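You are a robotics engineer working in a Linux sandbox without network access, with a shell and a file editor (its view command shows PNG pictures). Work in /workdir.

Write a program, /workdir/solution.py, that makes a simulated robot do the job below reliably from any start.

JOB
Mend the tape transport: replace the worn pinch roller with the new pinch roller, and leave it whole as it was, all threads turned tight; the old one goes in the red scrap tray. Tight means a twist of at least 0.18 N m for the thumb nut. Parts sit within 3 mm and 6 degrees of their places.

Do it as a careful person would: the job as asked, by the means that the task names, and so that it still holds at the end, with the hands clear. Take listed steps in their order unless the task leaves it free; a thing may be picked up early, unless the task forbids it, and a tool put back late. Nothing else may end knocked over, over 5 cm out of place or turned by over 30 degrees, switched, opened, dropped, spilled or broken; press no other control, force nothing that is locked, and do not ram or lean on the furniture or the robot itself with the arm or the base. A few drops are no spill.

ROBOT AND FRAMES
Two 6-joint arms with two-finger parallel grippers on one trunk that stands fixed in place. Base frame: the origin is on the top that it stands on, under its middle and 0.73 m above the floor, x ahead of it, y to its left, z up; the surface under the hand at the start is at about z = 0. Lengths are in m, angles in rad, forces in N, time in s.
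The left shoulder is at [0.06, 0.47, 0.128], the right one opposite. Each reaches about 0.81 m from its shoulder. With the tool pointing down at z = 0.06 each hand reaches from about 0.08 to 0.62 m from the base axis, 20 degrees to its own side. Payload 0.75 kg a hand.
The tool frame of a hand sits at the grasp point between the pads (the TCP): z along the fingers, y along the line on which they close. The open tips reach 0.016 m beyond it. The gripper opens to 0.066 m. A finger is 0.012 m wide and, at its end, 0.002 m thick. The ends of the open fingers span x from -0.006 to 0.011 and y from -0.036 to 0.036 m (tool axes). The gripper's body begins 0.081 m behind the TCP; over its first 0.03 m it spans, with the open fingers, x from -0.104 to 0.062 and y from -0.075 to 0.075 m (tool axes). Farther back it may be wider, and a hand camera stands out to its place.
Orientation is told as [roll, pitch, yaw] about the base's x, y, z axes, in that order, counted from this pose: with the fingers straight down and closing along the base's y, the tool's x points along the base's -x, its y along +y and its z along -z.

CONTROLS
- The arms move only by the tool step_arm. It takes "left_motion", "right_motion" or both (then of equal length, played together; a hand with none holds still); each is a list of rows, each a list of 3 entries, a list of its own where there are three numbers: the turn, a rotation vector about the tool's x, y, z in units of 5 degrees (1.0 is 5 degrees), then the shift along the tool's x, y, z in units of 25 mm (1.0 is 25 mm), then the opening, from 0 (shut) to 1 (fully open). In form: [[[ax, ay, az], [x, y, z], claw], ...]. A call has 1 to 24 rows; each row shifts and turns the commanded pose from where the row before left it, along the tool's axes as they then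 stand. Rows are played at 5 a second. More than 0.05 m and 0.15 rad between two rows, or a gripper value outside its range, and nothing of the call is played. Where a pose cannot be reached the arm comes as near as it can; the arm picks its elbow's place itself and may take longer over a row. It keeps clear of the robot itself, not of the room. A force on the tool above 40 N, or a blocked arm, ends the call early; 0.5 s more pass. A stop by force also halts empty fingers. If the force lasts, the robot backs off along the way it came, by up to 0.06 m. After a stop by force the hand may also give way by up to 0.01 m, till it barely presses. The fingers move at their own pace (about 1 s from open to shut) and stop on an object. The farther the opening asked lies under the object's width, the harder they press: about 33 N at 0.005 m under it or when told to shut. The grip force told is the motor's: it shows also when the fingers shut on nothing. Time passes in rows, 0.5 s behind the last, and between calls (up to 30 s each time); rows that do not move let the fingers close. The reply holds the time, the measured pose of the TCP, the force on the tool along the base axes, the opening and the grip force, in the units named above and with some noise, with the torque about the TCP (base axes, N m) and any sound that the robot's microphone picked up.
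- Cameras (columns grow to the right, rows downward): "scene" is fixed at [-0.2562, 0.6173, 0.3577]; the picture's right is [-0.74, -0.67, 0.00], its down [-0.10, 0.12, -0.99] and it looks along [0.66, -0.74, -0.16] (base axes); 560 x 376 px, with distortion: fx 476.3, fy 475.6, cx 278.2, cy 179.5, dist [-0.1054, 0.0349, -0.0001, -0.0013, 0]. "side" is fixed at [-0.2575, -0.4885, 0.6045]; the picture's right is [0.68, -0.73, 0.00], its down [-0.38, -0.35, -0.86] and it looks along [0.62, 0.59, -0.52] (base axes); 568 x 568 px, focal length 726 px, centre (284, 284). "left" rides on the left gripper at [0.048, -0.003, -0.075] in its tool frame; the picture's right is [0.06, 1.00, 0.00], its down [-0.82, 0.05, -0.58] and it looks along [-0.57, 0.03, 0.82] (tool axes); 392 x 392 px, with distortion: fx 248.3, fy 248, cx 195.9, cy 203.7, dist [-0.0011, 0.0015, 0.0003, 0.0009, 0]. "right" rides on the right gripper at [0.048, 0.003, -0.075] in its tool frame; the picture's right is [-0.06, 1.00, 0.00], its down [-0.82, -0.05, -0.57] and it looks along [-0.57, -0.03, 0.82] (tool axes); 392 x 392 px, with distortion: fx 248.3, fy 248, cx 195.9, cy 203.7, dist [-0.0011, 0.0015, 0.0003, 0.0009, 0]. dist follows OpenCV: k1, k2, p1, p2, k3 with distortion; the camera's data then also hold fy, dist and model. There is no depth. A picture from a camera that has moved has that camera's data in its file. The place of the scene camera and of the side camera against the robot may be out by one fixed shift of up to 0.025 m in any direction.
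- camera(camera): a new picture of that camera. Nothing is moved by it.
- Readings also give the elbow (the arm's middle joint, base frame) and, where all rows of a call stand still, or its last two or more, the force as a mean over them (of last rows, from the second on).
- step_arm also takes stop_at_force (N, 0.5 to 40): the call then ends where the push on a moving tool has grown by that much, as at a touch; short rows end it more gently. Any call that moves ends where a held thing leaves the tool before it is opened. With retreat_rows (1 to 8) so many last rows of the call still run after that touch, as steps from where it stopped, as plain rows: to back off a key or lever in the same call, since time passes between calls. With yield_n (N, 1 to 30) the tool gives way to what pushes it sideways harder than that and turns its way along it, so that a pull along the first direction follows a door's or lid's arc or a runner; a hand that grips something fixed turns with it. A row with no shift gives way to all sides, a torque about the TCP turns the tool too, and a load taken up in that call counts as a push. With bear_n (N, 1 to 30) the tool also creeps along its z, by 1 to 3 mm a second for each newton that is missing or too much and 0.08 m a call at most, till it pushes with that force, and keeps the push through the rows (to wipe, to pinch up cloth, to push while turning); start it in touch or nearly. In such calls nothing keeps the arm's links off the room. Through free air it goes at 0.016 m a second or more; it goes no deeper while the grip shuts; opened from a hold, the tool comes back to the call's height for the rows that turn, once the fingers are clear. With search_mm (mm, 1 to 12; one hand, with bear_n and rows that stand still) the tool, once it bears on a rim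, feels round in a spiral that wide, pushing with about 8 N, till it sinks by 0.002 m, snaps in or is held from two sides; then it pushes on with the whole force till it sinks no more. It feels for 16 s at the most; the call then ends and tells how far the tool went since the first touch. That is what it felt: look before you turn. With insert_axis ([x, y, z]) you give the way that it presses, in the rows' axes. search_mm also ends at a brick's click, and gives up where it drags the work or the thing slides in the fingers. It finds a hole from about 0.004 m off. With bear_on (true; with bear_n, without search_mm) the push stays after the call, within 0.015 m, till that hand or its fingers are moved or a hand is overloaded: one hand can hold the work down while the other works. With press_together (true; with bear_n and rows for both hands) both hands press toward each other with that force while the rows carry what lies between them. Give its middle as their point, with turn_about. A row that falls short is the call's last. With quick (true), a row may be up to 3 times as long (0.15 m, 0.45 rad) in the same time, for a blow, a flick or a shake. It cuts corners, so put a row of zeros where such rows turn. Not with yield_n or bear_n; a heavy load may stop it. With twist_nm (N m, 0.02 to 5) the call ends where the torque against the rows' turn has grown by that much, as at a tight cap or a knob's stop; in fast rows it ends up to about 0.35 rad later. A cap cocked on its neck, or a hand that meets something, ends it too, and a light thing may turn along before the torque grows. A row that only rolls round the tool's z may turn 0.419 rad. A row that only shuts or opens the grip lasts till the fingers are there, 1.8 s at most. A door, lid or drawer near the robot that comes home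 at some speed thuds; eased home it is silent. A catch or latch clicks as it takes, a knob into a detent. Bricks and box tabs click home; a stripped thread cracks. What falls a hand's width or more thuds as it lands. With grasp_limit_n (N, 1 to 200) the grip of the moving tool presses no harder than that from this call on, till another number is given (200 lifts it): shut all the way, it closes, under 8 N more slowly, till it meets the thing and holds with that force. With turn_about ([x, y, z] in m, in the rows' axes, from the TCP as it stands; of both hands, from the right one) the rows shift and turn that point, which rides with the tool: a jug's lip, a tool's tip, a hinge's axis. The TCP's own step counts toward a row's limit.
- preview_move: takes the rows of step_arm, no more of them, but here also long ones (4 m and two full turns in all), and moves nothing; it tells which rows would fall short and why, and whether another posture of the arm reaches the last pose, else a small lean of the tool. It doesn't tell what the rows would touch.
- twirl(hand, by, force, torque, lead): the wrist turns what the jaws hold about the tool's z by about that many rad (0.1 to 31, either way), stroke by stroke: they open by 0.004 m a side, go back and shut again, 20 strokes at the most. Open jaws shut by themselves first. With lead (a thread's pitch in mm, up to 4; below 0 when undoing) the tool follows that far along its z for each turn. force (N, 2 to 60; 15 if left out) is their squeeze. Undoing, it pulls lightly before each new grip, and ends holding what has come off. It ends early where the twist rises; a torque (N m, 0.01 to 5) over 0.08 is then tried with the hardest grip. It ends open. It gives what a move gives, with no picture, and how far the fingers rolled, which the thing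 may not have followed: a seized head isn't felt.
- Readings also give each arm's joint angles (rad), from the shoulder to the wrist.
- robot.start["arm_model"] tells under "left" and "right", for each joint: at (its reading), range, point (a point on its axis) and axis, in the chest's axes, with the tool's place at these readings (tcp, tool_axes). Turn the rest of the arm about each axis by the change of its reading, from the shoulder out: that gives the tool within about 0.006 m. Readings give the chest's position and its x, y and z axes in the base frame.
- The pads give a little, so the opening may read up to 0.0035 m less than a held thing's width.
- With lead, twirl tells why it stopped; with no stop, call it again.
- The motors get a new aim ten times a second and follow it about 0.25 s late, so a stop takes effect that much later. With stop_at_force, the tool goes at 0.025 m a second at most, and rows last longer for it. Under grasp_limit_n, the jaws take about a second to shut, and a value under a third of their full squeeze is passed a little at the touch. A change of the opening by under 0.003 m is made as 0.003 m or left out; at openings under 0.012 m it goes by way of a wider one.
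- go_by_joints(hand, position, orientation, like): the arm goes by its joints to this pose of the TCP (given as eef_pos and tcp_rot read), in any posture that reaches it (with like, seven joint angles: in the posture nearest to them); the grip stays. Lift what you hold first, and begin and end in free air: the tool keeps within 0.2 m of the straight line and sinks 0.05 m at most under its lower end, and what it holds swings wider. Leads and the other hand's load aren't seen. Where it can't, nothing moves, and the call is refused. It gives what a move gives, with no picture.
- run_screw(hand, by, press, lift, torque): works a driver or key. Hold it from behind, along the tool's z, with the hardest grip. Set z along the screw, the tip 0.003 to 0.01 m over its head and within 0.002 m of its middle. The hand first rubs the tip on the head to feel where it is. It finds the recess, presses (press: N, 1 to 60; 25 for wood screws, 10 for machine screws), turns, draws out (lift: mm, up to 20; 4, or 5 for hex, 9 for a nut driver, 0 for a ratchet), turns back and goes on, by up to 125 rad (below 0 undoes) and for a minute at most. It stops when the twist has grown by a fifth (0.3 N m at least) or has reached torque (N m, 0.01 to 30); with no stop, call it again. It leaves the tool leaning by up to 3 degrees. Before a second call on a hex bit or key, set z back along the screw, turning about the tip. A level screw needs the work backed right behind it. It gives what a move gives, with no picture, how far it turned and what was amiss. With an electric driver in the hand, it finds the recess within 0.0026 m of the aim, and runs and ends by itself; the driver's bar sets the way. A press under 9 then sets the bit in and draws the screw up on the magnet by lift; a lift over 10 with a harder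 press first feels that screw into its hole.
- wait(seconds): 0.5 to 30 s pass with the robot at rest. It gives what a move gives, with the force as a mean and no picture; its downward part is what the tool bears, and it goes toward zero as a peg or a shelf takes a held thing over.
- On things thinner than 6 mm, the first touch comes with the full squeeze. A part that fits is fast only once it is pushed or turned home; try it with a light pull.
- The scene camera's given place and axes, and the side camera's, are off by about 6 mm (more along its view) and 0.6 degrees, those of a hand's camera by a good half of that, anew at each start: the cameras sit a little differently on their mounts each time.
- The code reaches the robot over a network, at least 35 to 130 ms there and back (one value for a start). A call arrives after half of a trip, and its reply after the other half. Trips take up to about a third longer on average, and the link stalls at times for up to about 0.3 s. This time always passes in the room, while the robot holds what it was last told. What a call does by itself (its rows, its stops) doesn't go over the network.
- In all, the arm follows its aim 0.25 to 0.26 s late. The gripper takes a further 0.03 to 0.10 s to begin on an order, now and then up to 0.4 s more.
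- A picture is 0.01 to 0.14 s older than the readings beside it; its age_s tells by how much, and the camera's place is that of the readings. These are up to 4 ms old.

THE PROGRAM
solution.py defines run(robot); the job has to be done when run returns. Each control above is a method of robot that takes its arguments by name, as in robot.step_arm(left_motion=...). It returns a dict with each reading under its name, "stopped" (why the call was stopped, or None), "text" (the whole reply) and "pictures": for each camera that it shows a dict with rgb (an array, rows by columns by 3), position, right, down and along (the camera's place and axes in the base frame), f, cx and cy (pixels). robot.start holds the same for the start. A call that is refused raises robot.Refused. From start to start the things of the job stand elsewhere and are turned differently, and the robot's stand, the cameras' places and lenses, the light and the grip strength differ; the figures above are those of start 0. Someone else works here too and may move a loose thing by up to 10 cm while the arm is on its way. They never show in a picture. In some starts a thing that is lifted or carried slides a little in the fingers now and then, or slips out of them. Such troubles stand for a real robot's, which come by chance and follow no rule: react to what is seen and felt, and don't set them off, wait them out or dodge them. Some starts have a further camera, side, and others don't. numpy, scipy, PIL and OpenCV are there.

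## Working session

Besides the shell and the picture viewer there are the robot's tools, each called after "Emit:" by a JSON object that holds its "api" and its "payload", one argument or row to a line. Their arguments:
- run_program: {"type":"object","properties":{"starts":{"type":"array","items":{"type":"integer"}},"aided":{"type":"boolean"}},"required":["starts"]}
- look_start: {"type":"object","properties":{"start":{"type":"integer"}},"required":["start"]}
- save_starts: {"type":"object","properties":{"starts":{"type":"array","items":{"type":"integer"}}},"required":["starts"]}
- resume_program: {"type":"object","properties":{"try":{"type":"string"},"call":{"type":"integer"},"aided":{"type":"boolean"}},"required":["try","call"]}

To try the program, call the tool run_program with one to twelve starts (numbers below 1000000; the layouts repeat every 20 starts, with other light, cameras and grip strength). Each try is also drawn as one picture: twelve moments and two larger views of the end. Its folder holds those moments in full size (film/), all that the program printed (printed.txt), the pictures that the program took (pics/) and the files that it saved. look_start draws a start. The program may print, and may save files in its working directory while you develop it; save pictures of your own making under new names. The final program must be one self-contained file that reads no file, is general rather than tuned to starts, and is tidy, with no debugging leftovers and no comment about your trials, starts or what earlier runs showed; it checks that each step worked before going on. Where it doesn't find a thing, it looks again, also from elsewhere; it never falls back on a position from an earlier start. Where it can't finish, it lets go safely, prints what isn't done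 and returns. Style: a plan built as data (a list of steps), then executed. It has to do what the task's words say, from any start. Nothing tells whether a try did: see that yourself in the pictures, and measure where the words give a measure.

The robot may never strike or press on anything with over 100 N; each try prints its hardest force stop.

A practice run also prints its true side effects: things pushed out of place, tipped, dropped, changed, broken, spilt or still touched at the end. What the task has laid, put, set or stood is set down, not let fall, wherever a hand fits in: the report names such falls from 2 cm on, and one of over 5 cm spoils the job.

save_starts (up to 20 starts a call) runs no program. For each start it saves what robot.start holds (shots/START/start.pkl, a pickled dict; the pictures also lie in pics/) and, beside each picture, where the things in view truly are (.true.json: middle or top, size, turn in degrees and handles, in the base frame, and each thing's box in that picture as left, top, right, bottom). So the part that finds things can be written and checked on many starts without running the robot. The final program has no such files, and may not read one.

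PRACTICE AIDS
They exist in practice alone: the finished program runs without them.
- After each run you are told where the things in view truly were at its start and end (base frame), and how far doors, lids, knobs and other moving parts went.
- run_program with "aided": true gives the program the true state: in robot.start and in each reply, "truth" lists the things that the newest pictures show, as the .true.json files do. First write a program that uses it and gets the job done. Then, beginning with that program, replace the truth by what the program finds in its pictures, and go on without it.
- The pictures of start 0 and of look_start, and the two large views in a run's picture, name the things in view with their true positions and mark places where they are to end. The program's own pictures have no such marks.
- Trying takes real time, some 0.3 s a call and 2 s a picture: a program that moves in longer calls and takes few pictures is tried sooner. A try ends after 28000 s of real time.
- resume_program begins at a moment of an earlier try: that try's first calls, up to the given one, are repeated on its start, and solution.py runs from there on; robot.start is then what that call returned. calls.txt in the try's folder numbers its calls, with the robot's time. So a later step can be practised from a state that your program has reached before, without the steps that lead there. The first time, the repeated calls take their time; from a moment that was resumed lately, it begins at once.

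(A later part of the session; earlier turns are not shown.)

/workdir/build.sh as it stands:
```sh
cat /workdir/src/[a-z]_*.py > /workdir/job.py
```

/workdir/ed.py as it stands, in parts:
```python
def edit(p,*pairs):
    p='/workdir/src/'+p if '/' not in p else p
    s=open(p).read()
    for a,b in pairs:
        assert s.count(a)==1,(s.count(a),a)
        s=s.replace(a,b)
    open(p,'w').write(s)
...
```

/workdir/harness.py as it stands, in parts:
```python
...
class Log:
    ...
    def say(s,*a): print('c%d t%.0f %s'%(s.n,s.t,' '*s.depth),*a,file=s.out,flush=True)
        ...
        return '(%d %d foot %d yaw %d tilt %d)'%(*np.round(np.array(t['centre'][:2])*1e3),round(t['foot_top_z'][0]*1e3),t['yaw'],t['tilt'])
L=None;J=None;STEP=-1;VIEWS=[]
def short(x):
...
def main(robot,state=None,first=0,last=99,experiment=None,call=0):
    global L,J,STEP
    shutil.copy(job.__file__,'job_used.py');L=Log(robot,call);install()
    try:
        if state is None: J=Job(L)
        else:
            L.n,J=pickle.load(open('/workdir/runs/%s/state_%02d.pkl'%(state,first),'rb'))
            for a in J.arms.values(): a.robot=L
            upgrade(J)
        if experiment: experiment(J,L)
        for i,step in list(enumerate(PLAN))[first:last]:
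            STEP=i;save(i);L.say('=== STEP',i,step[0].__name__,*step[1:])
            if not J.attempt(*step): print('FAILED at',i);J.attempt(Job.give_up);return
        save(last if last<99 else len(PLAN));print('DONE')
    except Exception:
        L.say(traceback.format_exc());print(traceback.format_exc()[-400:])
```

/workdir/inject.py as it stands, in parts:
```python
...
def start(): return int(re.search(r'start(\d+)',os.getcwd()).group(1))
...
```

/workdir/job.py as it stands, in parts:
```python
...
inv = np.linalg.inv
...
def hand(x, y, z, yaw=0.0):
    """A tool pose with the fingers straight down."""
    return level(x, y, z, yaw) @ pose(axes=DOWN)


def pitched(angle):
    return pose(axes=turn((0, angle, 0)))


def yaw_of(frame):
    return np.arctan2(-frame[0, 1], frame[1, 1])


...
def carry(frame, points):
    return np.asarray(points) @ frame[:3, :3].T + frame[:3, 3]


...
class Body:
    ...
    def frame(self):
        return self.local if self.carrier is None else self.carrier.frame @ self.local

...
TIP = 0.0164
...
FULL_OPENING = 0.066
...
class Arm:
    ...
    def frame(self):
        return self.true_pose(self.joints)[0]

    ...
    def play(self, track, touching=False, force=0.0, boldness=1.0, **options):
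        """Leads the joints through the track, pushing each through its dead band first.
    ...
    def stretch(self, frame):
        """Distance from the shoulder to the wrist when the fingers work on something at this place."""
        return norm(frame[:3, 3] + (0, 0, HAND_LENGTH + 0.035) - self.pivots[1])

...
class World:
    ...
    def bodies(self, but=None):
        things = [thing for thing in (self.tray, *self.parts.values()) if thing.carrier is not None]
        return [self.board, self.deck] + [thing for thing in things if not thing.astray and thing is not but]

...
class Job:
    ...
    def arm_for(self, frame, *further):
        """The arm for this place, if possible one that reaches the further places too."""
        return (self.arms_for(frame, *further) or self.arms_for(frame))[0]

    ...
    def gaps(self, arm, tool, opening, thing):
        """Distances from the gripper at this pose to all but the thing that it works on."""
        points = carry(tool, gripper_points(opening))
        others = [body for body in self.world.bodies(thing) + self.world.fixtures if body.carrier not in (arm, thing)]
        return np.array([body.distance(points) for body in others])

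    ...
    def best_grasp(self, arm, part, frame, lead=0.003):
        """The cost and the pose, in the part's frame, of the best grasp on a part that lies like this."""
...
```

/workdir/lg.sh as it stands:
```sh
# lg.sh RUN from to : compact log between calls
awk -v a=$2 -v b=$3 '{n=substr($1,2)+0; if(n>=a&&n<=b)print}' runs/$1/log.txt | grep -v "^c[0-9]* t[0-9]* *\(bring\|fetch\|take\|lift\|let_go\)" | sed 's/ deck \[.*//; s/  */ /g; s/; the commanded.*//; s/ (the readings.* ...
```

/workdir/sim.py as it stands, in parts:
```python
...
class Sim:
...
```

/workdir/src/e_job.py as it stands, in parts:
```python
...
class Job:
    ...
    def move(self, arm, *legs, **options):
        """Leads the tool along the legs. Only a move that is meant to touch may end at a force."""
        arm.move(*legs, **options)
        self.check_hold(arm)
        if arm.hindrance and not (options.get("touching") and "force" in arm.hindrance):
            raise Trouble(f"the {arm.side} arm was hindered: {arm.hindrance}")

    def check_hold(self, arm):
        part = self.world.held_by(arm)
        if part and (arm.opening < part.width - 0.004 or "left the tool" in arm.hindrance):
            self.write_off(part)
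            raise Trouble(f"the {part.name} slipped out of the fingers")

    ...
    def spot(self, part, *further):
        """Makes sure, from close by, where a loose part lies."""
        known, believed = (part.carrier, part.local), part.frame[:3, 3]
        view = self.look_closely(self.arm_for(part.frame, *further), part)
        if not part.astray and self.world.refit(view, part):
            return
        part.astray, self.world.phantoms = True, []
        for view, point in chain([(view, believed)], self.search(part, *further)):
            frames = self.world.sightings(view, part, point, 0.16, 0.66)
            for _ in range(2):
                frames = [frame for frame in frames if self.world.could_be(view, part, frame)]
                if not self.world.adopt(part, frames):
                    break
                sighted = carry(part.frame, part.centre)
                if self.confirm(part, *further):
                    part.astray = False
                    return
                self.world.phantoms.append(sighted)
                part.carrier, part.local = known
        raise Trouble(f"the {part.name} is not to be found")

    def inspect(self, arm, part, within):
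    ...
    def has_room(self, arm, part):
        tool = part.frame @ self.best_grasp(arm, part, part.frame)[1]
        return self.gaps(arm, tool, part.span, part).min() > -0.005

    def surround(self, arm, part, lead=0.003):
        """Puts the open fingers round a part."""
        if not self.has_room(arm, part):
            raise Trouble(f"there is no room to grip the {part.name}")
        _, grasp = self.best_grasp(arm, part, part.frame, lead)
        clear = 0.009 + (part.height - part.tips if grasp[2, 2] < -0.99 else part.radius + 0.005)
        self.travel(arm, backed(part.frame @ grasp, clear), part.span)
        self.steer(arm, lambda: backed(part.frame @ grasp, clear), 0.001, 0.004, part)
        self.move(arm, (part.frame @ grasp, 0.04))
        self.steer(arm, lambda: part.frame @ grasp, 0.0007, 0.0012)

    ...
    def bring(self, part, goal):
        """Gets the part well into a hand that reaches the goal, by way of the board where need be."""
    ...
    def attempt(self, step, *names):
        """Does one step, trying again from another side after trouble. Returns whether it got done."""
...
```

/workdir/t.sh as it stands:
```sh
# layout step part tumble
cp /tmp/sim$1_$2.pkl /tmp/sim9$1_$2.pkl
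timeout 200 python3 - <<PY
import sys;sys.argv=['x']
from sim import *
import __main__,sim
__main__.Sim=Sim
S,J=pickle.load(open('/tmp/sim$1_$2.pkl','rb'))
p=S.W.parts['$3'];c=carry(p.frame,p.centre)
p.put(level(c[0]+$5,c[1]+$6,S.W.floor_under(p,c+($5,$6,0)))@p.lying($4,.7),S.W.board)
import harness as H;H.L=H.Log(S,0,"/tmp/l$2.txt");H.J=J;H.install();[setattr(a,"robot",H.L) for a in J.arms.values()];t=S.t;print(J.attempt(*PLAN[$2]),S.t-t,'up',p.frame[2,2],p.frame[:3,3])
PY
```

```bash
cd /workdir; export OMP_NUM_THREADS=1
cat > /tmp/d.py <<'E'
import sys;sys.argv=['x'];sys.path.insert(0,'/workdir')
from sim import *
import __main__;__main__.Sim=Sim
np.set_printoptions(precision=4,suppress=True,linewidth=200)
S,J=pickle.load(open('/tmp/sim11_13.pkl','rb'))
p=J.parts['new roller'];print(p.frame[:3,3],J.board.frame[:3,3])
a=J.arm_for(p.frame,J.deck.frame@p.seat);print(a.side,[x.stretch(p.frame) for x in J.arms.values()])
for arm in J.arms.values():
  c,g=J.best_grasp(arm,p,p.frame);G=J.gaps(arm,p.frame@g,p.span,p)
  names=[b.name for b in J.world.bodies(p)+J.world.fixtures]
  print(arm.side,c,np.degrees(yaw_of(p.frame@g)),dict(zip(names,G.min(1).round(4))))
E
python3 /tmp/d.py; grep -h "new pinch roller" -A8 shots/11/pics/*scene*.true.json | head -20
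```

```text
[ 0.139  -0.0006 -0.0002] [ 0.335   0.1908 -0.0002]
left [np.float64(0.48896089131820525), np.float64(0.48788199039666375)]
left 53.32922383098253 -135.02082812543372 {'board': np.float64(0.0091), 'tape transport': np.float64(0.0547), 'scrap tray': np.float64(0.1564), 'cover': np.float64(0.3534), 'shield': np.float64(0.2608), 'cap': np.float64(0.0209), 'worn roller': np.float64(0.0208), 'left nut': np.float64(0.1356), 'left spacer': np.float64(0.0889), 'right nut': np.float64(0.1884), 'right spacer': np.float64(0.0568), 'table and robot': np.float64(-0.0056), 'leaflet': np.float64(0.2765)}
right 53.32922383098253 -135.02082812543372 {'board': np.float64(0.0091), 'tape transport': np.float64(0.0547), 'scrap tray': np.float64(0.1564), 'cover': np.float64(0.3534), 'shield': np.float64(0.2608), 'cap': np.float64(0.0209), 'worn roller': np.float64(0.0208), 'left nut': np.float64(0.1356), 'left spacer': np.float64(0.0889), 'right nut': np.float64(0.1884), 'right spacer': np.float64(0.0568), 'table and robot': np.float64(-0.0056), 'leaflet': np.float64(0.2765)}
{"time_s": 0.0, "things": [{"name": "tape guide", "centre": [0.335, 0.272, 0.063], "size": [0.022, 0.021, 0.036], "yaw": -90.0, "tilt": 0, "foot_top_z": [0.045, 0.081], "box": [196, 274, 211, 294]}, {"name": "tape guide", "centre": [0.335, 0.108, 0.063], "size": [0.022, 0.021, 0.036], "yaw": -90.0, "tilt": 0, "foot_top_z": [0.045, 0.081]}, {"name": "new pinch roller", "centre": [0.138, -0.001, 0.008], "size": [0.034, 0.034, 0.016], "yaw": 106.0, "tilt": 0, "foot_top_z": [0.0, 0.016], "box": [339, 245, 356, 259]}, {"name": "roller cap", "centre": [0.321, 0.162, 0.07], "size": [0.024, 0.024, 0.011], "yaw": -90.0, "tilt": 0, "foot_top_z": [0.065, 0.076], "box": [233, 244, 242, 254]}, {"name": "head shield", "centre":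 [0.335, 0.19, 0.088], "size": [0.2, 0.052, 0.015], "yaw": -90.0, "tilt": 0, "foot_top_z": [0.081, 0.096], "box": [181, 225, 253, 276]}, {"name": "cover spacer", "centre": [0.335, 0.272, 0.092], "size": [0.018, 0.017, 0.014], "yaw": -90.0, "tilt": 0, "foot_top_z": [0.085, 0.099], "box": [196, 264, 208, 269]}, {"name": "head cover", "centre": [0.335, 0.19, 0.105], "size": [0.208, 0.056, 0.012], "yaw": -90.0, "tilt": 0, "foot_top_z": [0.099, 0.111], "box": [177, 210, 253, 266]}, {"name": "thumb nut", "centre": [0.335, 0.272, 0.118], "size": [0.028, 0.028, 0.014], "yaw": -90.0, "tilt": 0, "foot_top_z": [0.111, 0.125], "box": [191, 238, 211, 253]}, {"name": "thumb nut", "centre": [0.335, 0.108, 0.118], "size": [0.028, 0.028, 0.014], "yaw": -90.0, "tilt": 0, "foot_top_z": [0.111, 0.125], "box": [228, 204, 243, 216]}, {"name": "worn pinch roller", "centre": [0.321, 0.162, 0.056], "size": [0.034, 0.034, 0.016], "yaw": -90.0, "tilt": 0, "foot_top_z": [0.048, 0.064], "box": [226, 248, 245, 263]}, {"name": "scrap", "top": [0.43, -0.075, 0.013], "size": [0.079, 0.079], "yaw": -90.0}, {"name": "yellow choir t-shirt", "centre": [0.28, -0.354, 0.033], "corners": [[0.375, -0.372, 0.019], [0.206, -0.255, 0.006], [0.18, -0.305, 0.001], [0.308, -0.466, 0.006]], "top_z": 0.115, "own_corners": [[0.214, -0.357, 0.002], [0.271, -0.359, 0.001], [0.308, -0.452, 0.001], [0.223, -0.276, 0.006]], "lies_open": 0.2, "neck": [0.362, -0.36, 0.002], "box": [274, 159, 343, 211]}, {"name": "tape transport", "centre": [0.335, 0.19, 0.066], "size": [0.24, 0.15, 0.113], "yaw": -90.0, "tilt": 0, "foot_top_z": [0.009, 0.122], "box": [147, 240, 281, 328]}, {"name": "plywood locker door", "centre": [0.339, -0.835, 0.325], "handles": [[0.3, -0.705, 0.03]], "moves": "turns", "axis": [0.0, 0.0, 1.0], "pivot": [0.335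, -0.995, -0.73], "now": 0.0, "shut_open": [0.0, 85.0], "box": [302, -26, 323, 167]}, {"name": "tape transport work board", "centre": [0.335, 0.19, 0.005], "size": [0.66, 0.32, 0.009], "yaw": -90.0, "tilt": 0, "foot_top_z": [0.0, 0.009], "box": [20, 219, 336, 384]}, {"name": "tape transport leaflet", "centre": [0.605, 0.19, 0.133], "size": [0.42, 0.193, 0.265], "yaw": -90.0, "tilt": 0, "foot_top_z": [0.0, 0.265], "box": [-22, 117, 181, 350]}]}
```

```bash
cd /workdir; ls runs | tail -40; ls runs/015_start20 runs/015_start20/film | head -60; df -h /workdir | tail -1; du -sh runs data
```

```text
007_start0
008_start0
009_start0
010_start0
011_start0
012_start0
013_start0
013_start11
013_start13
013_start16
013_start18
013_start2
013_start3
013_start5
013_start7
013_start8
014_start10
014_start11
014_start12
014_start13
014_start14
014_start15
014_start16
014_start19
014_start4
014_start5
014_start7
014_start9
015_start20
015_start21
015_start22
015_start23
015_start26
015_start28
015_start29
015_start31
015_start33
015_start36
015_start37
015_start38
runs/015_start20:
calls.txt
film
film.png
job_used.py
log.txt
log_00.pkl
log_01.pkl
log_02.pkl
log_03.pkl
pics
printed.txt
solution.py
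state_00.pkl
state_01.pkl
state_02.pkl
state_03.pkl
state_04.pkl
state_05.pkl
state_06.pkl
state_07.pkl
state_08.pkl
state_09.pkl
state_10.pkl
state_11.pkl
state_12.pkl
state_13.pkl
state_14.pkl
state_15.pkl
state_16.pkl
state_17.pkl
state_18.pkl
state_19.pkl
state_20.pkl
state_21.pkl
state_22.pkl

runs/015_start20/film:
00_0s.png
01_41s.png
02_84s.png
03_132s.png
04_198s.png
05_275s.png
06_425s.png
07_584s.png
08_759s.png
09_887s.png
10_1036s.png
11_1213s.png
/dev/vda        252G  6.0G   76G   8% /
1.9G	runs
925M	data
```

View /workdir/start0/pics/000_side.png

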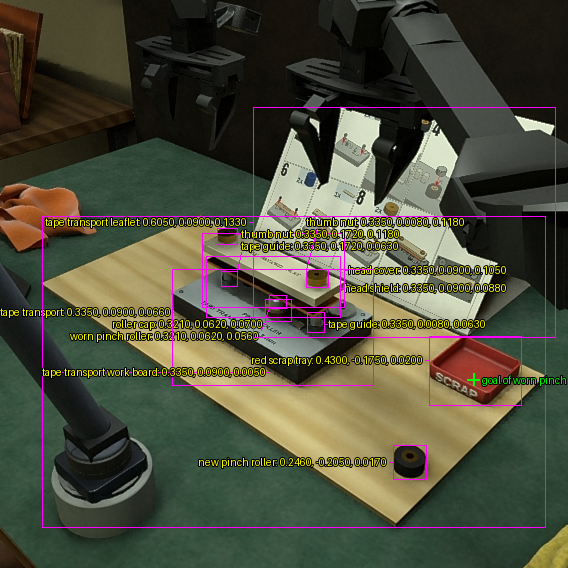

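```bash
cd /workdir; export OMP_NUM_THREADS=1
python3 - <<'E'
from ed import *
edit('e_job.py',('''        if not self.has_room(arm, part):
            raise''','''        if part.fallen and not self.has_room(arm, part):
            raise'''))
E
sh build.sh; (python3 sim.py 11 13 > /tmp/s11.txt 2>&1 & python3 sim.py 18 > /tmp/s18.txt 2>&1; wait); for n in 11 18; do tail -1 /tmp/s$n.txt; grep "COLL\|False\|:\|LIMIT" /tmp/s$n.txt; done
for c in '21 "right nut" 1 0.01 0' '21 "right nut" 2 0.01 0.01' '23 "left nut" 1 0.015 0.01' '18 "right spacer" 1 0.01 0.01' '13 "new roller" 1 0.01 0.01'; do echo "== $c"; eval sh t.sh 0 $c 2>&1 | tail -14 | cut -c1-150; done
```

```text
859.900000000034 506 154 {'left nut': np.float64(-0.017761825317882396), 'right nut': np.float64(-0.015366192175362748)} {'right nut': np.float64(0.3374439506783613), 'left nut': np.float64(0.39872662776946655)} True
859.900000000034 506 154 {'left nut': np.float64(-0.017761825317882396), 'right nut': np.float64(-0.015366192175362748)} {'right nut': np.float64(0.3374439506783613), 'left nut': np.float64(0.39872662776946655)} True
898.0000000000398 524 156 {'left nut': np.float64(-0.017825347737258003), 'right nut': np.float64(-0.015075725660024577)} {'right nut': np.float64(0.27994244373768434), 'left nut': np.float64(0.3517679180214942)} True
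   sim t=371 LOAD COLLISION new roller board -0.0024
898.0000000000398 524 156 {'left nut': np.float64(-0.017825347737258003), 'right nut': np.float64(-0.015075725660024577)} {'right nut': np.float64(0.27994244373768434), 'left nut': np.float64(0.3517679180214942)} True
== 21 "right nut" 1 0.01 0
   sim t=627 took right nut [-5.3 -0.1 21.8]
   sim t=644 left right nut fall -0.0 mm off pin 167.0 [0.2 0.3 0. ]
   sim t=644 lies right nut 0
   sim t=674 took right nut [ 2.9  0.  19.9]
   sim t=693 left right nut fall -0.0 mm off pin 0.1 [0.3 0.  0.1]
   sim t=696 took right nut [-0.   0.  16.6]
True 113.25000000001944 up 0.9999169044636431 [0.3 0.  0.1]
== 21 "right nut" 2 0.01 0.01
   sim t=609 took right nut [ 1.7 -0.   3.4]
   sim t=620 left right nut fall 1.6 mm off pin 164.7 [0.2 0.3 0. ]
   sim t=620 lies right nut 2
   sim t=653 took right nut [0.2 0.  8.5]
   sim t=667 left right nut fall -0.0 mm off pin 160.5 [0.2 0.3 0. ]
   sim t=667 lies right nut 1
   sim t=702 took right nut [-5.3 -0.  21.9]
   sim t=715 left right nut fall -0.0 mm off pin 167.1 [0.2 0.3 0. ]
   sim t=715 lies right nut 0
   sim t=745 took right nut [ 2.9  0.  19.9]
   sim t=763 left right nut fall -0.0 mm off pin 0.2 [0.3 0.  0.1]
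   sim t=765 took right nut [ 0.1  0.  16.7]
True 182.90000000003124 up 0.9999177825405663 [0.3 0.  0.1]
== 23 "left nut" 1 0.015 0.01
   sim t=782 took left nut [-5.3 -0.1 21.7]
   sim t=798 left left nut fall -0.0 mm off pin 173.6 [0.2 0.3 0. ]
   sim t=798 lies left nut 0
   sim t=829 took left nut [ 2.9  0.  19.9]
   sim t=842 left left nut fall 0.0 mm off pin 0.4 [0.3 0.2 0.1]
   sim t=846 took left nut [ 0.   0.  16.7]
True 118.65000000002067 up 0.9999450525987053 [0.3 0.2 0.1]
== 18 "right spacer" 1 0.01 0.01
   sim t=542 took right spacer [ 5.8 -0.   9.7]
   sim t=559 left right spacer fall 0.0 mm off pin 142.2 [0.2 0.1 0. ]
   sim t=559 lies right spacer 0
   sim t=593 took right spacer [ 3.   0.  19.9]
   sim t=612 left right spacer fall -0.0 mm off pin 0.1 [0.3 0.  0.1]
True 105.30000000001729 up 1.0 [0.3 0.  0.1]
== 13 "new roller" 1 0.01 0.01
put_on new roller: the new roller is not to be found
put_on new roller: the new roller is not to be found
put_on new roller: the new roller is not to be found
put_on new roller: the new roller is not to be found
put_on new roller: the new roller is not to be found
put_on new roller: the new roller is not to be found
False 839.4000000001173 up 6.123233995736766e-17 [ 0.2 -0.2  0. ]
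```

```bash
cd /workdir; export OMP_NUM_THREADS=1
python3 - <<'E'
from ed import *
edit('e_job.py',('''                part.carrier, part.local = known
        raise Trouble''','''                part.carrier, part.local = known
        part.untouched = False
        raise Trouble'''))
edit('/workdir/harness.py',("""            if not J.attempt(*step): print('FAILED at',i);J.attempt(Job.give_up);return
""","""            if not J.attempt(*step): print('FAILED at',i);J.attempt(Job.give_up);return
            if i in AFTER and AFTER[i]()=='stop': print('experiment over');return
"""),("L=None;J=None;","AFTER={};L=None;J=None;"))
E
cat >> inject.py <<'E'
def drill(name,count,seed,stop=False,until=1250):
    "lets the part go from a height, again and again, and has the program fetch it"
    J,L=H.J,H.L;part=J.parts[name];rng=np.random.default_rng(seed)
    for k in range(count):
        if L.t>until: break
        todo=[1]
        def redo(self,name):
            arm=self.bring(part,self.deck.frame@part.seat)
            if todo:
                todo.clear();y=carry(inv(self.board.frame),arm.frame[:3,3])[1]
                x,z,lean=rng.uniform(-.128,-.11),rng.uniform(.06,.16),rng.choice([0,.5,-.6,.65,-.4])
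                L.say('INJECT drop',name,'%.3f %.3f %.2f'%(x,z,lean))
                self.move(arm,(hand(*carry(self.board.frame,(x,np.clip(y,-.22,.22),z+TIP)),yaw_of(arm.frame))@pitched(lean),.1))
                arm.play([arm.joints,min(FULL_OPENING,part.width+.008),arm.joints,0.],touching=True)
                if arm.opening>part.width-.004: arm.play([0.],touching=True)
                self.check_hold(arm)
        t=L.t;ok=J.attempt(redo,name);L.say('DRILL',name,k,ok,'%.0f s'%(L.t-t));print('DRILL',name,k,ok,'%.0f s'%(L.t-t))
        if not ok: return 'stop'
    J.attempt(Job.give_up)
    if stop: return 'stop'
def r016(J,L):
    s=start()
    if s in(40,42): H.AFTER[4]=lambda:drill('left nut',9,s,True,1100)
    if s==45: H.AFTER[2]=lambda:drill('new roller',3,s,until=500);H.AFTER[6]=lambda:drill('right nut',6,s,True,1100)
    if s==48: H.AFTER[8]=lambda:drill('left spacer',3,s,until=600);H.AFTER[12]=lambda:drill('cap',5,s,True,1150)
E
sed -i 's/r015/r016/' solution.py; sh build.sh
cat > /tmp/d.py <<'E'
import sys;sys.argv=['x'];sys.path.insert(0,'/workdir')
import os;os.makedirs('/tmp/x_start40',exist_ok=True);os.chdir('/tmp/x_start40')
from sim import *
import harness,inject
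S=Sim(0);harness.Log.dump=lambda *a:None
harness.main(S,experiment=inject.r016)
E
timeout 500 python3 /tmp/d.py 2>&1 | grep -v "sim t" | tail -30; grep -c . /tmp/x_start40/log.txt; grep -A25 -m1 INJECT /tmp/x_start40/log.txt | cut -c1-160
```

```text
redo left nut: the left nut slipped out of the fingers
DRILL left nut 0 True 61 s
redo left nut: the left nut slipped out of the fingers
DRILL left nut 1 True 38 s
redo left nut: the left nut slipped out of the fingers
DRILL left nut 2 True 47 s
redo left nut: the left nut slipped out of the fingers
DRILL left nut 3 True 38 s
redo left nut: the left nut slipped out of the fingers
DRILL left nut 4 True 39 s
redo left nut: the left nut slipped out of the fingers
DRILL left nut 5 True 40 s
redo left nut: the left nut slipped out of the fingers
DRILL left nut 6 True 37 s
redo left nut: the left nut slipped out of the fingers
DRILL left nut 7 True 39 s
redo left nut: the left nut slipped out of the fingers
DRILL left nut 8 True 39 s
experiment over
441
c63 t122  INJECT drop left nut -0.115 0.129 -0.60
c65 t127  touch True tool [-115.3  130.6  145.7] F 0.6 0.3 -0.3 open 0.0
c65 t127  write_off left nut
c65 t127  recover .
c66 t129   touch True tool [-115.3  130.6  145.7] F 0.6 0.3 -0.3 open 12.0
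c68 t131   look l sup 0.95 b22 d193/205   tool [-115.2  130.7  180.2] w1.81 deck [-0.3 -0.3] -0.1 -
c68 t131   spot left nut
c68 t131    look_closely L left nut
c70 t136     look l sup 1.00 b34 d35/35   tool [-106.8  133.    87.6] w2.02 deck [-0.2 -0.2] -0.0 -
c70 t136    plausible left nut 2 [(1.0, 69), (1.0, 69), (0.63, 64)]
c70 t136    confirm left nut
c70 t136     look_closely L left nut 0
c72 t140      look l sup 1.00 b38 d46/46   tool [-111.7  131.7   87.9] w2.30 deck [-0.2 -0.2] -0.0 -
c72 t140     look_closely L left nut 1.9
c76 t152      look l sup 1.00 b10 d36/36   tool [-111.6  131.9   87.9] w-2.15 deck [-0.1 -0.1] -0.0 -
c76 t152     look_closely L left nut 1.9
c79 t160      look l sup 0.94 b36 d290/312   tool [-111.9  131.8   88.5] w-0.32 deck [-0.  -0.2] -0.0 -
c79 t160      plausible left nut 8 [(1.0, 69), (1.0, 69), (1.0, 69)]
c79 t160      plausible left nut 8 [(0.99, 68), (0.99, 68), (0.99, 68)]
c79 t160      plausible left nut 4 [(1.0, 69), (1.0, 69), (1.0, 69)]
c79 t160     agree left nut True [223.8 221.2   9.2] up 1.00 board -
c79 t160  bring left nut .
c79 t160   fetch left nut .
c79 t160    spot left nut .
c79 t160     look_closely L left nut
c82 t168      look l sup 1.00 b38 d46/46   tool [-111.6  131.7   87.9] w2.30 deck [-0.1 -0.1] -0.0 -
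```

```bash
cd /workdir; cp -r src src016
```

```text
(no output)
```

Emit:
{"api": "run_program", "payload": {
  "starts": [40,42,45,48],
  "aided": true
}}

```text
start 40: the program ran to its end; ended at 1155 s after 531 calls; force stops 0; side effects: none; picture: runs/016_start40/film.png
truly, at the start (base frame, m): tape guide middle [0.335, 0.172, 0.063], turned -90.0 degrees; tape guide middle [0.335, 0.008, 0.063], turned -90.0 degrees; new pinch roller middle [0.246, -0.205, 0.017], turned -21.0 degrees; roller cap middle [0.321, 0.062, 0.07], turned -90.0 degrees; head shield middle [0.335, 0.09, 0.088], turned -90.0 degrees; cover spacer middle [0.335, 0.172, 0.092], turned -90.0 degrees; cover spacer middle [0.335, 0.008, 0.092], turned -90.0 degrees; head cover middle [0.335, 0.09, 0.105], turned -90.0 degrees; thumb nut middle [0.335, 0.172, 0.118], turned -90.0 degrees; thumb nut middle [0.335, 0.008, 0.118], turned -90.0 degrees; worn pinch roller middle [0.321, 0.062, 0.056], turned -90.0 degrees; scrap top [0.43, -0.175, 0.013], turned -90.0 degrees; tape transport middle [0.335, 0.09, 0.066], turned -90.0 degrees; tape transport work board middle [0.335, 0.09, 0.005], turned -90.0 degrees; red scrap tray middle [0.43, -0.175, 0.02], turned -90.0 degrees; tape transport leaflet middle [0.605, 0.09, 0.133], turned -90.0 degrees
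truly, at the end (base frame, m): tape guide middle [0.335, 0.172, 0.063], turned -90.0 degrees; tape guide middle [0.335, 0.008, 0.063], turned -90.0 degrees; new pinch roller middle [0.246, -0.205, 0.017], turned -21.0 degrees; roller cap middle [0.321, 0.062, 0.07], turned -90.0 degrees; head shield middle [0.335, 0.09, 0.088], turned -90.0 degrees; cover spacer middle [0.335, 0.172, 0.092], turned -90.0 degrees; cover spacer middle [0.335, 0.008, 0.092], turned -90.0 degrees; head cover middle [0.335, 0.09, 0.105], turned -90.0 degrees; thumb nut middle [0.208, 0.229, 0.016], turned 166.0 degrees; thumb nut middle [0.335, 0.008, 0.118], turned -90.0 degrees; worn pinch roller middle [0.321, 0.062, 0.056], turned -90.0 degrees; scrap top [0.43, -0.175, 0.013], turned -90.0 degrees; yellow choir t-shirt middle [0.28, -0.454, 0.033], its own corners (two of the hem, then the upper outer ends) [[0.214, -0.457, 0.002], [0.27, -0.459, 0.001], [0.308, -0.553, 0.001], [0.222, -0.376, 0.006]], the middle of its top edge [0.362, -0.46, 0.002], 20% lying open; tape transport middle [0.335, 0.09, 0.066], turned -90.0 degrees; red scrap tray middle [0.43, -0.175, 0.02], turned -90.0 degrees; tape transport work board middle [0.335, 0.09, 0.005], turned -90.0 degrees
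redo left nut: the left nut slipped out of the fingers
DRILL left nut 0 True 219 s
redo left nut: the left nut slipped out of the fingers
DRILL left nut 1 True 186 s
redo left nut: the left nut slipped out of the fingers
DRILL left nut 2 True 63 s
redo left nut: the left nut slipped out of the fingers
DRILL left nut 3 True 213 s
redo left nut: the left nut slipped out of the fingers
DRILL left nut 4 True 58 s
redo left nut: the left nut slipped out of the fingers
DRILL left nut 5 True 201 s
redo left nut: the left nut slipped out of the fingers
DRILL left nut 6 True 54 s
experiment over

start 42: the program ran to its end; ended at 1272 s after 562 calls; force stops 0; side effects: none; picture: runs/016_start42/film.png
truly, at the start (base frame, m): tape guide middle [0.335, 0.122, 0.063], turned -90.0 degrees; tape guide middle [0.335, -0.042, 0.063], turned -90.0 degrees; new pinch roller middle [0.259, -0.247, 0.017], turned -58.0 degrees; roller cap middle [0.321, 0.012, 0.07], turned -90.0 degrees; head shield middle [0.335, 0.04, 0.088], turned -90.0 degrees; cover spacer middle [0.335, -0.042, 0.092], turned -90.0 degrees; head cover middle [0.335, 0.04, 0.105], turned -90.0 degrees; thumb nut middle [0.335, 0.122, 0.118], turned -90.0 degrees; thumb nut middle [0.335, -0.042, 0.118], turned -90.0 degrees; worn pinch roller middle [0.321, 0.012, 0.056], turned -90.0 degrees; scrap top [0.43, -0.225, 0.013], turned -90.0 degrees; red scrap tray middle [0.43, -0.225, 0.02], turned -90.0 degrees; tape transport middle [0.335, 0.04, 0.066], turned -90.0 degrees; tape transport work board middle [0.335, 0.04, 0.005], turned -90.0 degrees; tape transport leaflet middle [0.605, 0.04, 0.133], turned -90.0 degrees; yellow choir t-shirt middle [0.28, -0.504, 0.033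], its own corners (two of the hem, then the upper outer ends) [[0.214, -0.507, 0.002], [0.27, -0.509, 0.001], [0.308, -0.603, 0.001], [0.222, -0.426, 0.006]], the middle of its top edge [0.362, -0.51, 0.002], 20% lying open
truly, at the end (base frame, m): tape guide middle [0.335, 0.122, 0.063], turned -90.0 degrees; tape guide middle [0.335, -0.042, 0.063], turned -90.0 degrees; new pinch roller middle [0.259, -0.247, 0.017], turned -58.0 degrees; roller cap middle [0.321, 0.012, 0.07], turned -90.0 degrees; head shield middle [0.335, 0.04, 0.088], turned -90.0 degrees; cover spacer middle [0.335, -0.042, 0.092], turned -90.0 degrees; head cover middle [0.335, 0.04, 0.105], turned -90.0 degrees; thumb nut middle [0.207, 0.22, 0.016], turned 104.0 degrees; thumb nut middle [0.335, -0.042, 0.118], turned -90.0 degrees; worn pinch roller middle [0.321, 0.012, 0.056], turned -90.0 degrees; scrap top [0.43, -0.225, 0.013], turned -90.0 degrees; yellow choir t-shirt middle [0.28, -0.504, 0.033], its own corners (two of the hem, then the upper outer ends) [[0.214, -0.507, 0.002], [0.27, -0.509, 0.001], [0.308, -0.603, 0.001], [0.222, -0.426, 0.006]], the middle of its top edge [0.362, -0.51, 0.002], 20% lying open; red scrap tray middle [0.43, -0.225, 0.02], turned -90.0 degrees; orange record cloth middle [0.278, 0.563, 0.02], its own corners [[0.265, 0.555, 0.001], [0.205, 0.491, 0.006], [0.345, 0.5, 0.001], [0.32, 0.638, 0.001]], 29% lying open; tape transport middle [0.335, 0.04, 0.066], turned -90.0 degrees; tape transport work board middle [0.335, 0.04, 0.005], turned -90.0 degrees
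redo left nut: the left nut slipped out of the fingers
DRILL left nut 0 True 210 s
redo left nut: the left nut slipped out of the fingers
DRILL left nut 1 True 235 s
redo left nut: the left nut slipped out of the fingers
DRILL left nut 2 True 213 s
redo left nut: the left nut slipped out of the fingers
DRILL left nut 3 True 86 s
redo left nut: the left nut slipped out of the fingers
DRILL left nut 4 True 78 s
redo left nut: the left nut slipped out of the fingers
DRILL left nut 5 True 66 s
redo left nut: the left nut slipped out of the fingers
redo left nut: the left nut slipped out of the fingers
DRILL left nut 6 True 219 s
experiment over

start 45: the program ran to its end; ended at 854 s after 426 calls; force stops 1, the hardest at 47 N; side effects: none; picture: runs/016_start45/film.png
truly, at the start (base frame, m): tape guide middle [0.335, 0.272, 0.063], turned -90.0 degrees; tape guide middle [0.335, 0.108, 0.063], turned -90.0 degrees; new pinch roller middle [0.238, -0.05, 0.017], turned -107.0 degrees; roller cap middle [0.321, 0.162, 0.07], turned -90.0 degrees; head shield middle [0.335, 0.19, 0.088], turned -90.0 degrees; cover spacer middle [0.335, 0.272, 0.092], turned -90.0 degrees; head cover middle [0.335, 0.19, 0.105], turned -90.0 degrees; thumb nut middle [0.335, 0.272, 0.118], turned -90.0 degrees; thumb nut middle [0.335, 0.108, 0.118], turned -90.0 degrees; worn pinch roller middle [0.321, 0.162, 0.056], turned -90.0 degrees; scrap top [0.348, -0.033, 0.013], turned -131.0 degrees; yellow choir t-shirt middle [0.28, -0.354, 0.033], its own corners (two of the hem, then the upper outer ends) [[0.214, -0.357, 0.002], [0.271, -0.359, 0.001], [0.308, -0.452, 0.001], [0.223, -0.276, 0.006]], the middle of its top edge [0.362, -0.36, 0.002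], 20% lying open; tape transport middle [0.335, 0.19, 0.066], turned -90.0 degrees; tape transport work board middle [0.335, 0.19, 0.005], turned -90.0 degrees; plywood locker door middle [0.339, -0.835, 0.325], turned to 0.0 degrees (shut 0.0, open 85.0); tape transport leaflet middle [0.605, 0.19, 0.133], turned -90.0 degrees
truly, at the end (base frame, m): tape guide middle [0.335, 0.272, 0.063], turned -90.0 degrees; tape guide middle [0.335, 0.108, 0.063], turned -90.0 degrees; new pinch roller middle [0.206, 0.22, 0.017], turned -44.0 degrees; roller cap middle [0.321, 0.162, 0.07], turned -90.0 degrees; head shield middle [0.335, 0.19, 0.089], turned -90.0 degrees; cover spacer middle [0.335, 0.272, 0.092], turned -90.0 degrees; head cover middle [0.336, 0.19, 0.105], turned -90.0 degrees; thumb nut middle [0.206, 0.291, 0.016], turned -72.0 degrees; thumb nut middle [0.158, 0.163, 0.014], turned 64.0 degrees; worn pinch roller middle [0.321, 0.162, 0.056], turned -90.0 degrees; scrap top [0.349, -0.032, 0.013], turned -131.0 degrees; yellow choir t-shirt middle [0.28, -0.354, 0.033], its own corners (two of the hem, then the upper outer ends) [[0.214, -0.357, 0.002], [0.271, -0.359, 0.001], [0.308, -0.452, 0.001], [0.223, -0.276, 0.006]], the middle of its top edge [0.362, -0.36, 0.002], 20% lying open; red scrap tray middle [0.349, -0.032, 0.02], turned -131.0 degrees; tape transport middle [0.335, 0.19, 0.066], turned -90.0 degrees; tape transport work board middle [0.335, 0.19, 0.005], turned -90.0 degrees; tape transport leaflet middle [0.605, 0.19, 0.133], turned -90.0 degrees
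truly, parts that move: plywood locker door turns from 0 (shut) to 85 (open) degrees: 0 at the start, 0 to 0 on the way, 0 at the end
redo new roller: the new roller slipped out of the fingers
DRILL new roller 0 True 69 s
redo new roller: the new roller slipped out of the fingers
DRILL new roller 1 True 58 s
redo new roller: the new roller slipped out of the fingers
redo new roller: the left arm was hindered: stopped in row 5 (left hand): the force on the tool passed its limit at 47 N (the readings are from after the stop); the commanded pose is now the measured one
DRILL new roller 2 True 161 s
redo right nut: the right nut slipped out of the fingers
DRILL right nut 0 True 83 s
redo right nut: the right nut slipped out of the fingers
DRILL right nut 1 True 115 s
redo right nut: the right nut slipped out of the fingers
DRILL right nut 2 True 62 s
redo right nut: the right nut slipped out of the fingers
redo right nut: the left arm was hindered: out of reach
redo right nut: the left arm was hindered: out of reach
redo right nut: the left arm was hindered: out of reach
redo right nut: the left arm was hindered: out of reach
redo right nut: the left arm was hindered: out of reach
DRILL right nut 3 False 17 s
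experiment over

start 48: the program ran to its end; ended at 465 s after 258 calls; force stops 5, the hardest at 52 N; side effects: none; picture: runs/016_start48/film.png
truly, at the start (base frame, m): tape guide middle [0.335, 0.222, 0.063], turned -90.0 degrees; tape guide middle [0.335, 0.058, 0.063], turned -90.0 degrees; new pinch roller middle [0.232, -0.111, 0.017], turned -5.0 degrees; roller cap middle [0.321, 0.112, 0.07], turned -90.0 degrees; head shield middle [0.335, 0.14, 0.088], turned -90.0 degrees; head cover middle [0.335, 0.14, 0.105], turned -90.0 degrees; thumb nut middle [0.335, 0.222, 0.118], turned -90.0 degrees; thumb nut middle [0.335, 0.058, 0.118], turned -90.0 degrees; worn pinch roller middle [0.321, 0.112, 0.056], turned -90.0 degrees; scrap top [0.43, -0.125, 0.013], turned -90.0 degrees; tape transport middle [0.335, 0.14, 0.066], turned -90.0 degrees; tape transport work board middle [0.335, 0.14, 0.005], turned -90.0 degrees; red scrap tray middle [0.43, -0.125, 0.02], turned -90.0 degrees; tape transport leaflet middle [0.605, 0.14, 0.133], turned -90.0 degrees; yellow choir t-shirt middle [0.28, -0.404, 0.033], its own corners (two of the hem, then the upper outer ends) [[0.214, -0.407, 0.002], [0.27, -0.409, 0.001], [0.308, -0.503, 0.001], [0.222, -0.326, 0.006]], the middle of its top edge [0.362, -0.41, 0.002], 20% lying open
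truly, at the end (base frame, m): tape guide middle [0.335, 0.222, 0.063], turned -90.0 degrees; tape guide middle [0.335, 0.058, 0.063], turned -90.0 degrees; new pinch roller middle [0.232, -0.111, 0.017], turned -5.0 degrees; roller cap middle [0.321, 0.112, 0.07], turned -90.0 degrees; head shield middle [0.335, 0.14, 0.089], turned -90.0 degrees; cover spacer middle [0.129, 0.316, 0.009], turned -121.0 degrees; cover spacer middle [0.335, 0.058, 0.092], turned -90.0 degrees; head cover middle [0.35, 0.422, 0.015], turned 0.0 degrees; thumb nut middle [0.209, 0.231, 0.016], turned -45.0 degrees; thumb nut middle [0.208, 0.169, 0.016], turned -118.0 degrees; worn pinch roller middle [0.321, 0.112, 0.056], turned -90.0 degrees; scrap top [0.43, -0.125, 0.013], turned -90.0 degrees; yellow choir t-shirt middle [0.28, -0.404, 0.033], its own corners (two of the hem, then the upper outer ends) [[0.214, -0.407, 0.002], [0.27, -0.409, 0.001], [0.308, -0.503, 0.001], [0.222, -0.326, 0.006]], the middle of its top edge [0.362, -0.41, 0.002], 20% lying open; tape transport middle [0.335, 0.14, 0.066], turned -90.0 degrees; tape transport work board middle [0.335, 0.14, 0.005], turned -90.0 degrees; red scrap tray middle [0.43, -0.125, 0.02], turned -90.0 degrees
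redo left spacer: the left spacer slipped out of the fingers
redo left spacer: the left arm was hindered: stopped in row 6 (left hand): the force on the tool passed its limit at 48 N (the readings are from after the stop); the commanded pose is now the measured one
redo left spacer: the left arm was hindered: stopped in row 5 (left hand): the force on the tool passed its limit at 51 N (the readings are from after the stop); the commanded pose is now the measured one
redo left spacer: the left arm was hindered: stopped in row 6 (left hand): the force on the tool passed its limit at 49 N (the readings are from after the stop); the commanded pose is now the measured one
redo left spacer: the left arm was hindered: stopped in row 6 (left hand): the force on the tool passed its limit at 48 N (the readings are from after the stop); the commanded pose is now the measured one
redo left spacer: the left arm was hindered: stopped in row 5 (left hand): the force on the tool passed its limit at 52 N (the readings are from after the stop); the commanded pose is now the measured one
DRILL left spacer 0 False 154 s
experiment over
```

```bash
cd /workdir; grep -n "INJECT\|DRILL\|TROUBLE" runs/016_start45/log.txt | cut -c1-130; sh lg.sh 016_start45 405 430
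```

```text
32:c29 t60  INJECT drop new roller -0.118 0.113 -0.60
70:c61 t118  DRILL new roller 0 True 69 s
73:c61 t118  INJECT drop new roller -0.113 0.111 0.65
111:c94 t176  DRILL new roller 1 True 58 s
114:c94 t176  INJECT drop new roller -0.114 0.140 0.65
148:c119 t236      TROUBLE the left arm was hindered: stopped in row 5 (left hand): the force on the tool passed its limit at 47 N
205:c167 t337  DRILL new roller 2 True 161 s
322:c316 t591  INJECT drop right nut -0.118 0.113 -0.60
362:c346 t660  DRILL right nut 0 True 83 s
365:c346 t660  INJECT drop right nut -0.113 0.111 0.65
418:c383 t775  DRILL right nut 1 True 115 s
421:c383 t775  INJECT drop right nut -0.114 0.140 0.65
459:c414 t837  DRILL right nut 2 True 62 s
462:c414 t837  INJECT drop right nut -0.121 0.127 -0.60
469:c418 t845   TROUBLE the left arm was hindered: out of reach
473:c420 t847   TROUBLE the left arm was hindered: out of reach
477:c422 t849   TROUBLE the left arm was hindered: out of reach
481:c424 t852   TROUBLE the left arm was hindered: out of reach
485:c426 t854   TROUBLE the left arm was hindered: out of reach
486:c426 t854  DRILL right nut 3 False 17 s
c411 close_on L right nut
c412 touch tool [-190.8 -270.5 22.1] F 0.2 -3.8 -0.4 open 26.9
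c414 look l sup 0.65 b35 d4/4 tool [-189.9 -271.1 46.3] w2.75
c414 held right nut sup 0.83/46 local [ 2.1 0.2 20.9] tilt 0.5 at [-190.5 -273.5 25.4] 0.6 open 26.9 (144 -84 foot 24 yaw 132 tilt 1)
c414 DRILL right nut 2 62 s
c414 INJECT drop right nut -0.121 0.127 -0.60
c416 !! heard: thud
c416 touch tool [-129.8 -165.8 139.5] F 0.2 -10.4 5.1 open 0.0
c416 write_off right nut
c416 recover .
c417 touch tool [-129.7 -165.7 139.3] F -1.1 7.9 -1.5 open 12.1
c418 !! left hand out of reach, approached as far as the arm can: row 4 (row 4: joint 5 at its end (1 is at the shoulder); short by 0.009 m and 0.0 rad)
c418 TROUBLE the left arm was hindered: out of reach
c418 recover .
c419 touch tool [-131.5 -156.9 155.9] F 2.1 -12.9 0.2 open 24.2
c420 !! left hand out of reach, approached as far as the arm can: row 2 (row 2: joint 5 at its end (1 is at the shoulder); short by 0.009 m and 0.0 rad)
c420 TROUBLE the left arm was hindered: out of reach
c420 recover .
c421 touch tool [-131.6 -153.7 174.5] F 2.8 -13.2 -0.7 open 35.9
c422 !! left hand out of reach, approached as far as the arm can: row 2 (row 2: joint 5 at its end (1 is at the shoulder); short by 0.006 m and 0.0 rad)
c422 TROUBLE the left arm was hindered: out of reach
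c422 recover .
c423 touch tool [-131.4 -151.7 176.2] F 5.1 -26.1 5.0 open 48.0
c424 !! left hand out of reach, approached as far as the arm can: row 2 (row 2: joint 5 at its end (1 is at the shoulder); short by 0.007 m and 0.0 rad)
c424 TROUBLE the left arm was hindered: out of reach
c424 recover .
c425 touch tool [-130.5 -149.4 177.1] F 3.8 -17.5 1.4 open 60.1
c426 !! left hand out of reach, approached as far as the arm can: row 2 (row 2: joint 5 at its end (1 is at the shoulder); short by 0.006 m and 0.0 rad)
c426 TROUBLE the left arm was hindered: out of reach
c426 DRILL right nut 3 False 17 s
```

```bash
cd /workdir; grep -n "INJECT\|DRILL\|TROUBLE" runs/016_start48/log.txt | cut -c1-130; sh lg.sh 016_start48 180 222
```

```text
171:c189 t322  INJECT drop left spacer -0.121 0.120 0.65
204:c210 t361      TROUBLE the left arm was hindered: stopped in row 6 (left hand): the force on the tool passed its limit at 48 N
219:c222 t387      TROUBLE the left arm was hindered: stopped in row 5 (left hand): the force on the tool passed its limit at 51 N
234:c234 t413      TROUBLE the left arm was hindered: stopped in row 6 (left hand): the force on the tool passed its limit at 49 N
249:c246 t439      TROUBLE the left arm was hindered: stopped in row 6 (left hand): the force on the tool passed its limit at 48 N
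264:c258 t465      TROUBLE the left arm was hindered: stopped in row 5 (left hand): the force on the tool passed its limit at 52 N
265:c258 t465  DRILL left spacer 0 False 154 s
c181 look l sup 1.00 b25 d0/0 tool [-121.8 153.3 46.7] w0.91
c181 refit left spacer sup 1.00/47 [212.6 291. 8.5] up 1.00 board (209 291 foot 9 yaw -95 tilt 0)
c184 look l sup 1.00 b11 d3/3 tool [-120.7 151.2 27.7] w0.91
c186 close_on L left spacer
c187 touch tool [-123.1 152.1 27. ] F -1.0 0.4 5.9 open 16.7
c189 look l sup 1.00 b20 d0/0 tool [-121.6 150.5 52.2] w0.92
c189 held left spacer sup 1.00/33 local [ 2.1 0.2 18.6] tilt 0.5 at [-123.7 150.7 33.6] 0.3 open 16.7 (211 290 foot 34 yaw -95 tilt 0)
c189 INJECT drop left spacer -0.121 0.120 0.65
c191 !! heard: thud
c191 touch tool [-121.3 150. 136.9] F -8.4 5.0 -2.9 open 0.0
c191 write_off left spacer
c191 recover .
c192 touch tool [-121.5 150.1 137.1] F -4.8 2.7 0.1 open 12.2
c194 look l sup 1.00 b26 d0/0 tool [-121. 150.3 177.6] w0.60
c194 spot left spacer
c194 look_closely L left spacer
c197 look l sup 0.99 b35 d36/37 tool [-135.2 150.7 85.5] w2.28
c197 plausible left spacer 7 [(0.92, 55), (0.93, 56), (0.9, 54)]
c197 confirm left spacer
c197 look_closely L left spacer 0
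c199 look l sup 0.84 b47 d0/0 tool [-205. 178.6 78.3] w2.22
c199 look_closely L left spacer 1.9
c201 look l sup 0.82 b46 d0/0 tool [-207.1 178.4 77.4] w2.24
c201 look_closely L left spacer 1.9
c203 look l sup 0.82 b46 d0/0 tool [-206.2 177.6 77.6] w2.22
c203 plausible left spacer 9 [(0.97, 58), (0.97, 58), (0.97, 58)]
c203 plausible left spacer 9 [(0.97, 58), (0.97, 58), (0.97, 58)]
c203 plausible left spacer 9 [(0.97, 58), (0.97, 58), (0.97, 58)]
c203 agree left spacer [125.6 319.6 9. ] up -0.00 board (129 316 foot 0 yaw -121 tilt 90)
c203 spot left spacer .
c203 look_closely L left spacer
c205 look l sup 0.82 b46 d0/0 tool [-206.2 177.7 77.7] w2.24
c205 refit left spacer sup 0.97/60 [125.5 319.4 8.9] up -0.00 board (129 316 foot 0 yaw -121 tilt 90)
c205 surround L left spacer
c208 look l sup 0.00 b0 d0/0 tool [-180.4 160.7 34.4] w0.25
c208 refit left spacer sup 0.85/60 [126.2 319.5 8.6] up -0.01 board (129 316 foot 0 yaw -121 tilt 90)
c210 !! stopped in row 6: the force on the tool passed its limit at 48 N
c210 TROUBLE the left arm was hindered: stopped in row 6: the force on the tool passed its limit at 48 N
c210 recover .
c211 touch tool [-181.3 161.3 25.5] F -2.1 0.5 -1.6 open 41.8
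c213 look l sup 0.98 b21 d69/71 tool [-180.8 160.1 178.3] w0.37
c213 spot left spacer .
c213 look_closely L left spacer
c216 look l sup 0.81 b44 d0/0 tool [-206.9 179.1 77.3] w2.24
c216 refit left spacer sup 0.97/60 [125.8 319.5 8.4] up -0.00 board (129 316 foot 0 yaw -121 tilt 90)
c216 surround L left spacer
c219 look l sup 1.00 b8 d0/0 tool [-181.9 161.7 34.7] w0.26
c219 refit left spacer sup 0.87/60 [126. 319.4 8.2] up -0.01 board (129 316 foot 0 yaw -121 tilt 90)
c222 !! stopped in row 5: the force on the tool passed its limit at 51 N
c222 TROUBLE the left arm was hindered: stopped in row 5: the force on the tool passed its limit at 51 N
c222 recover .
```

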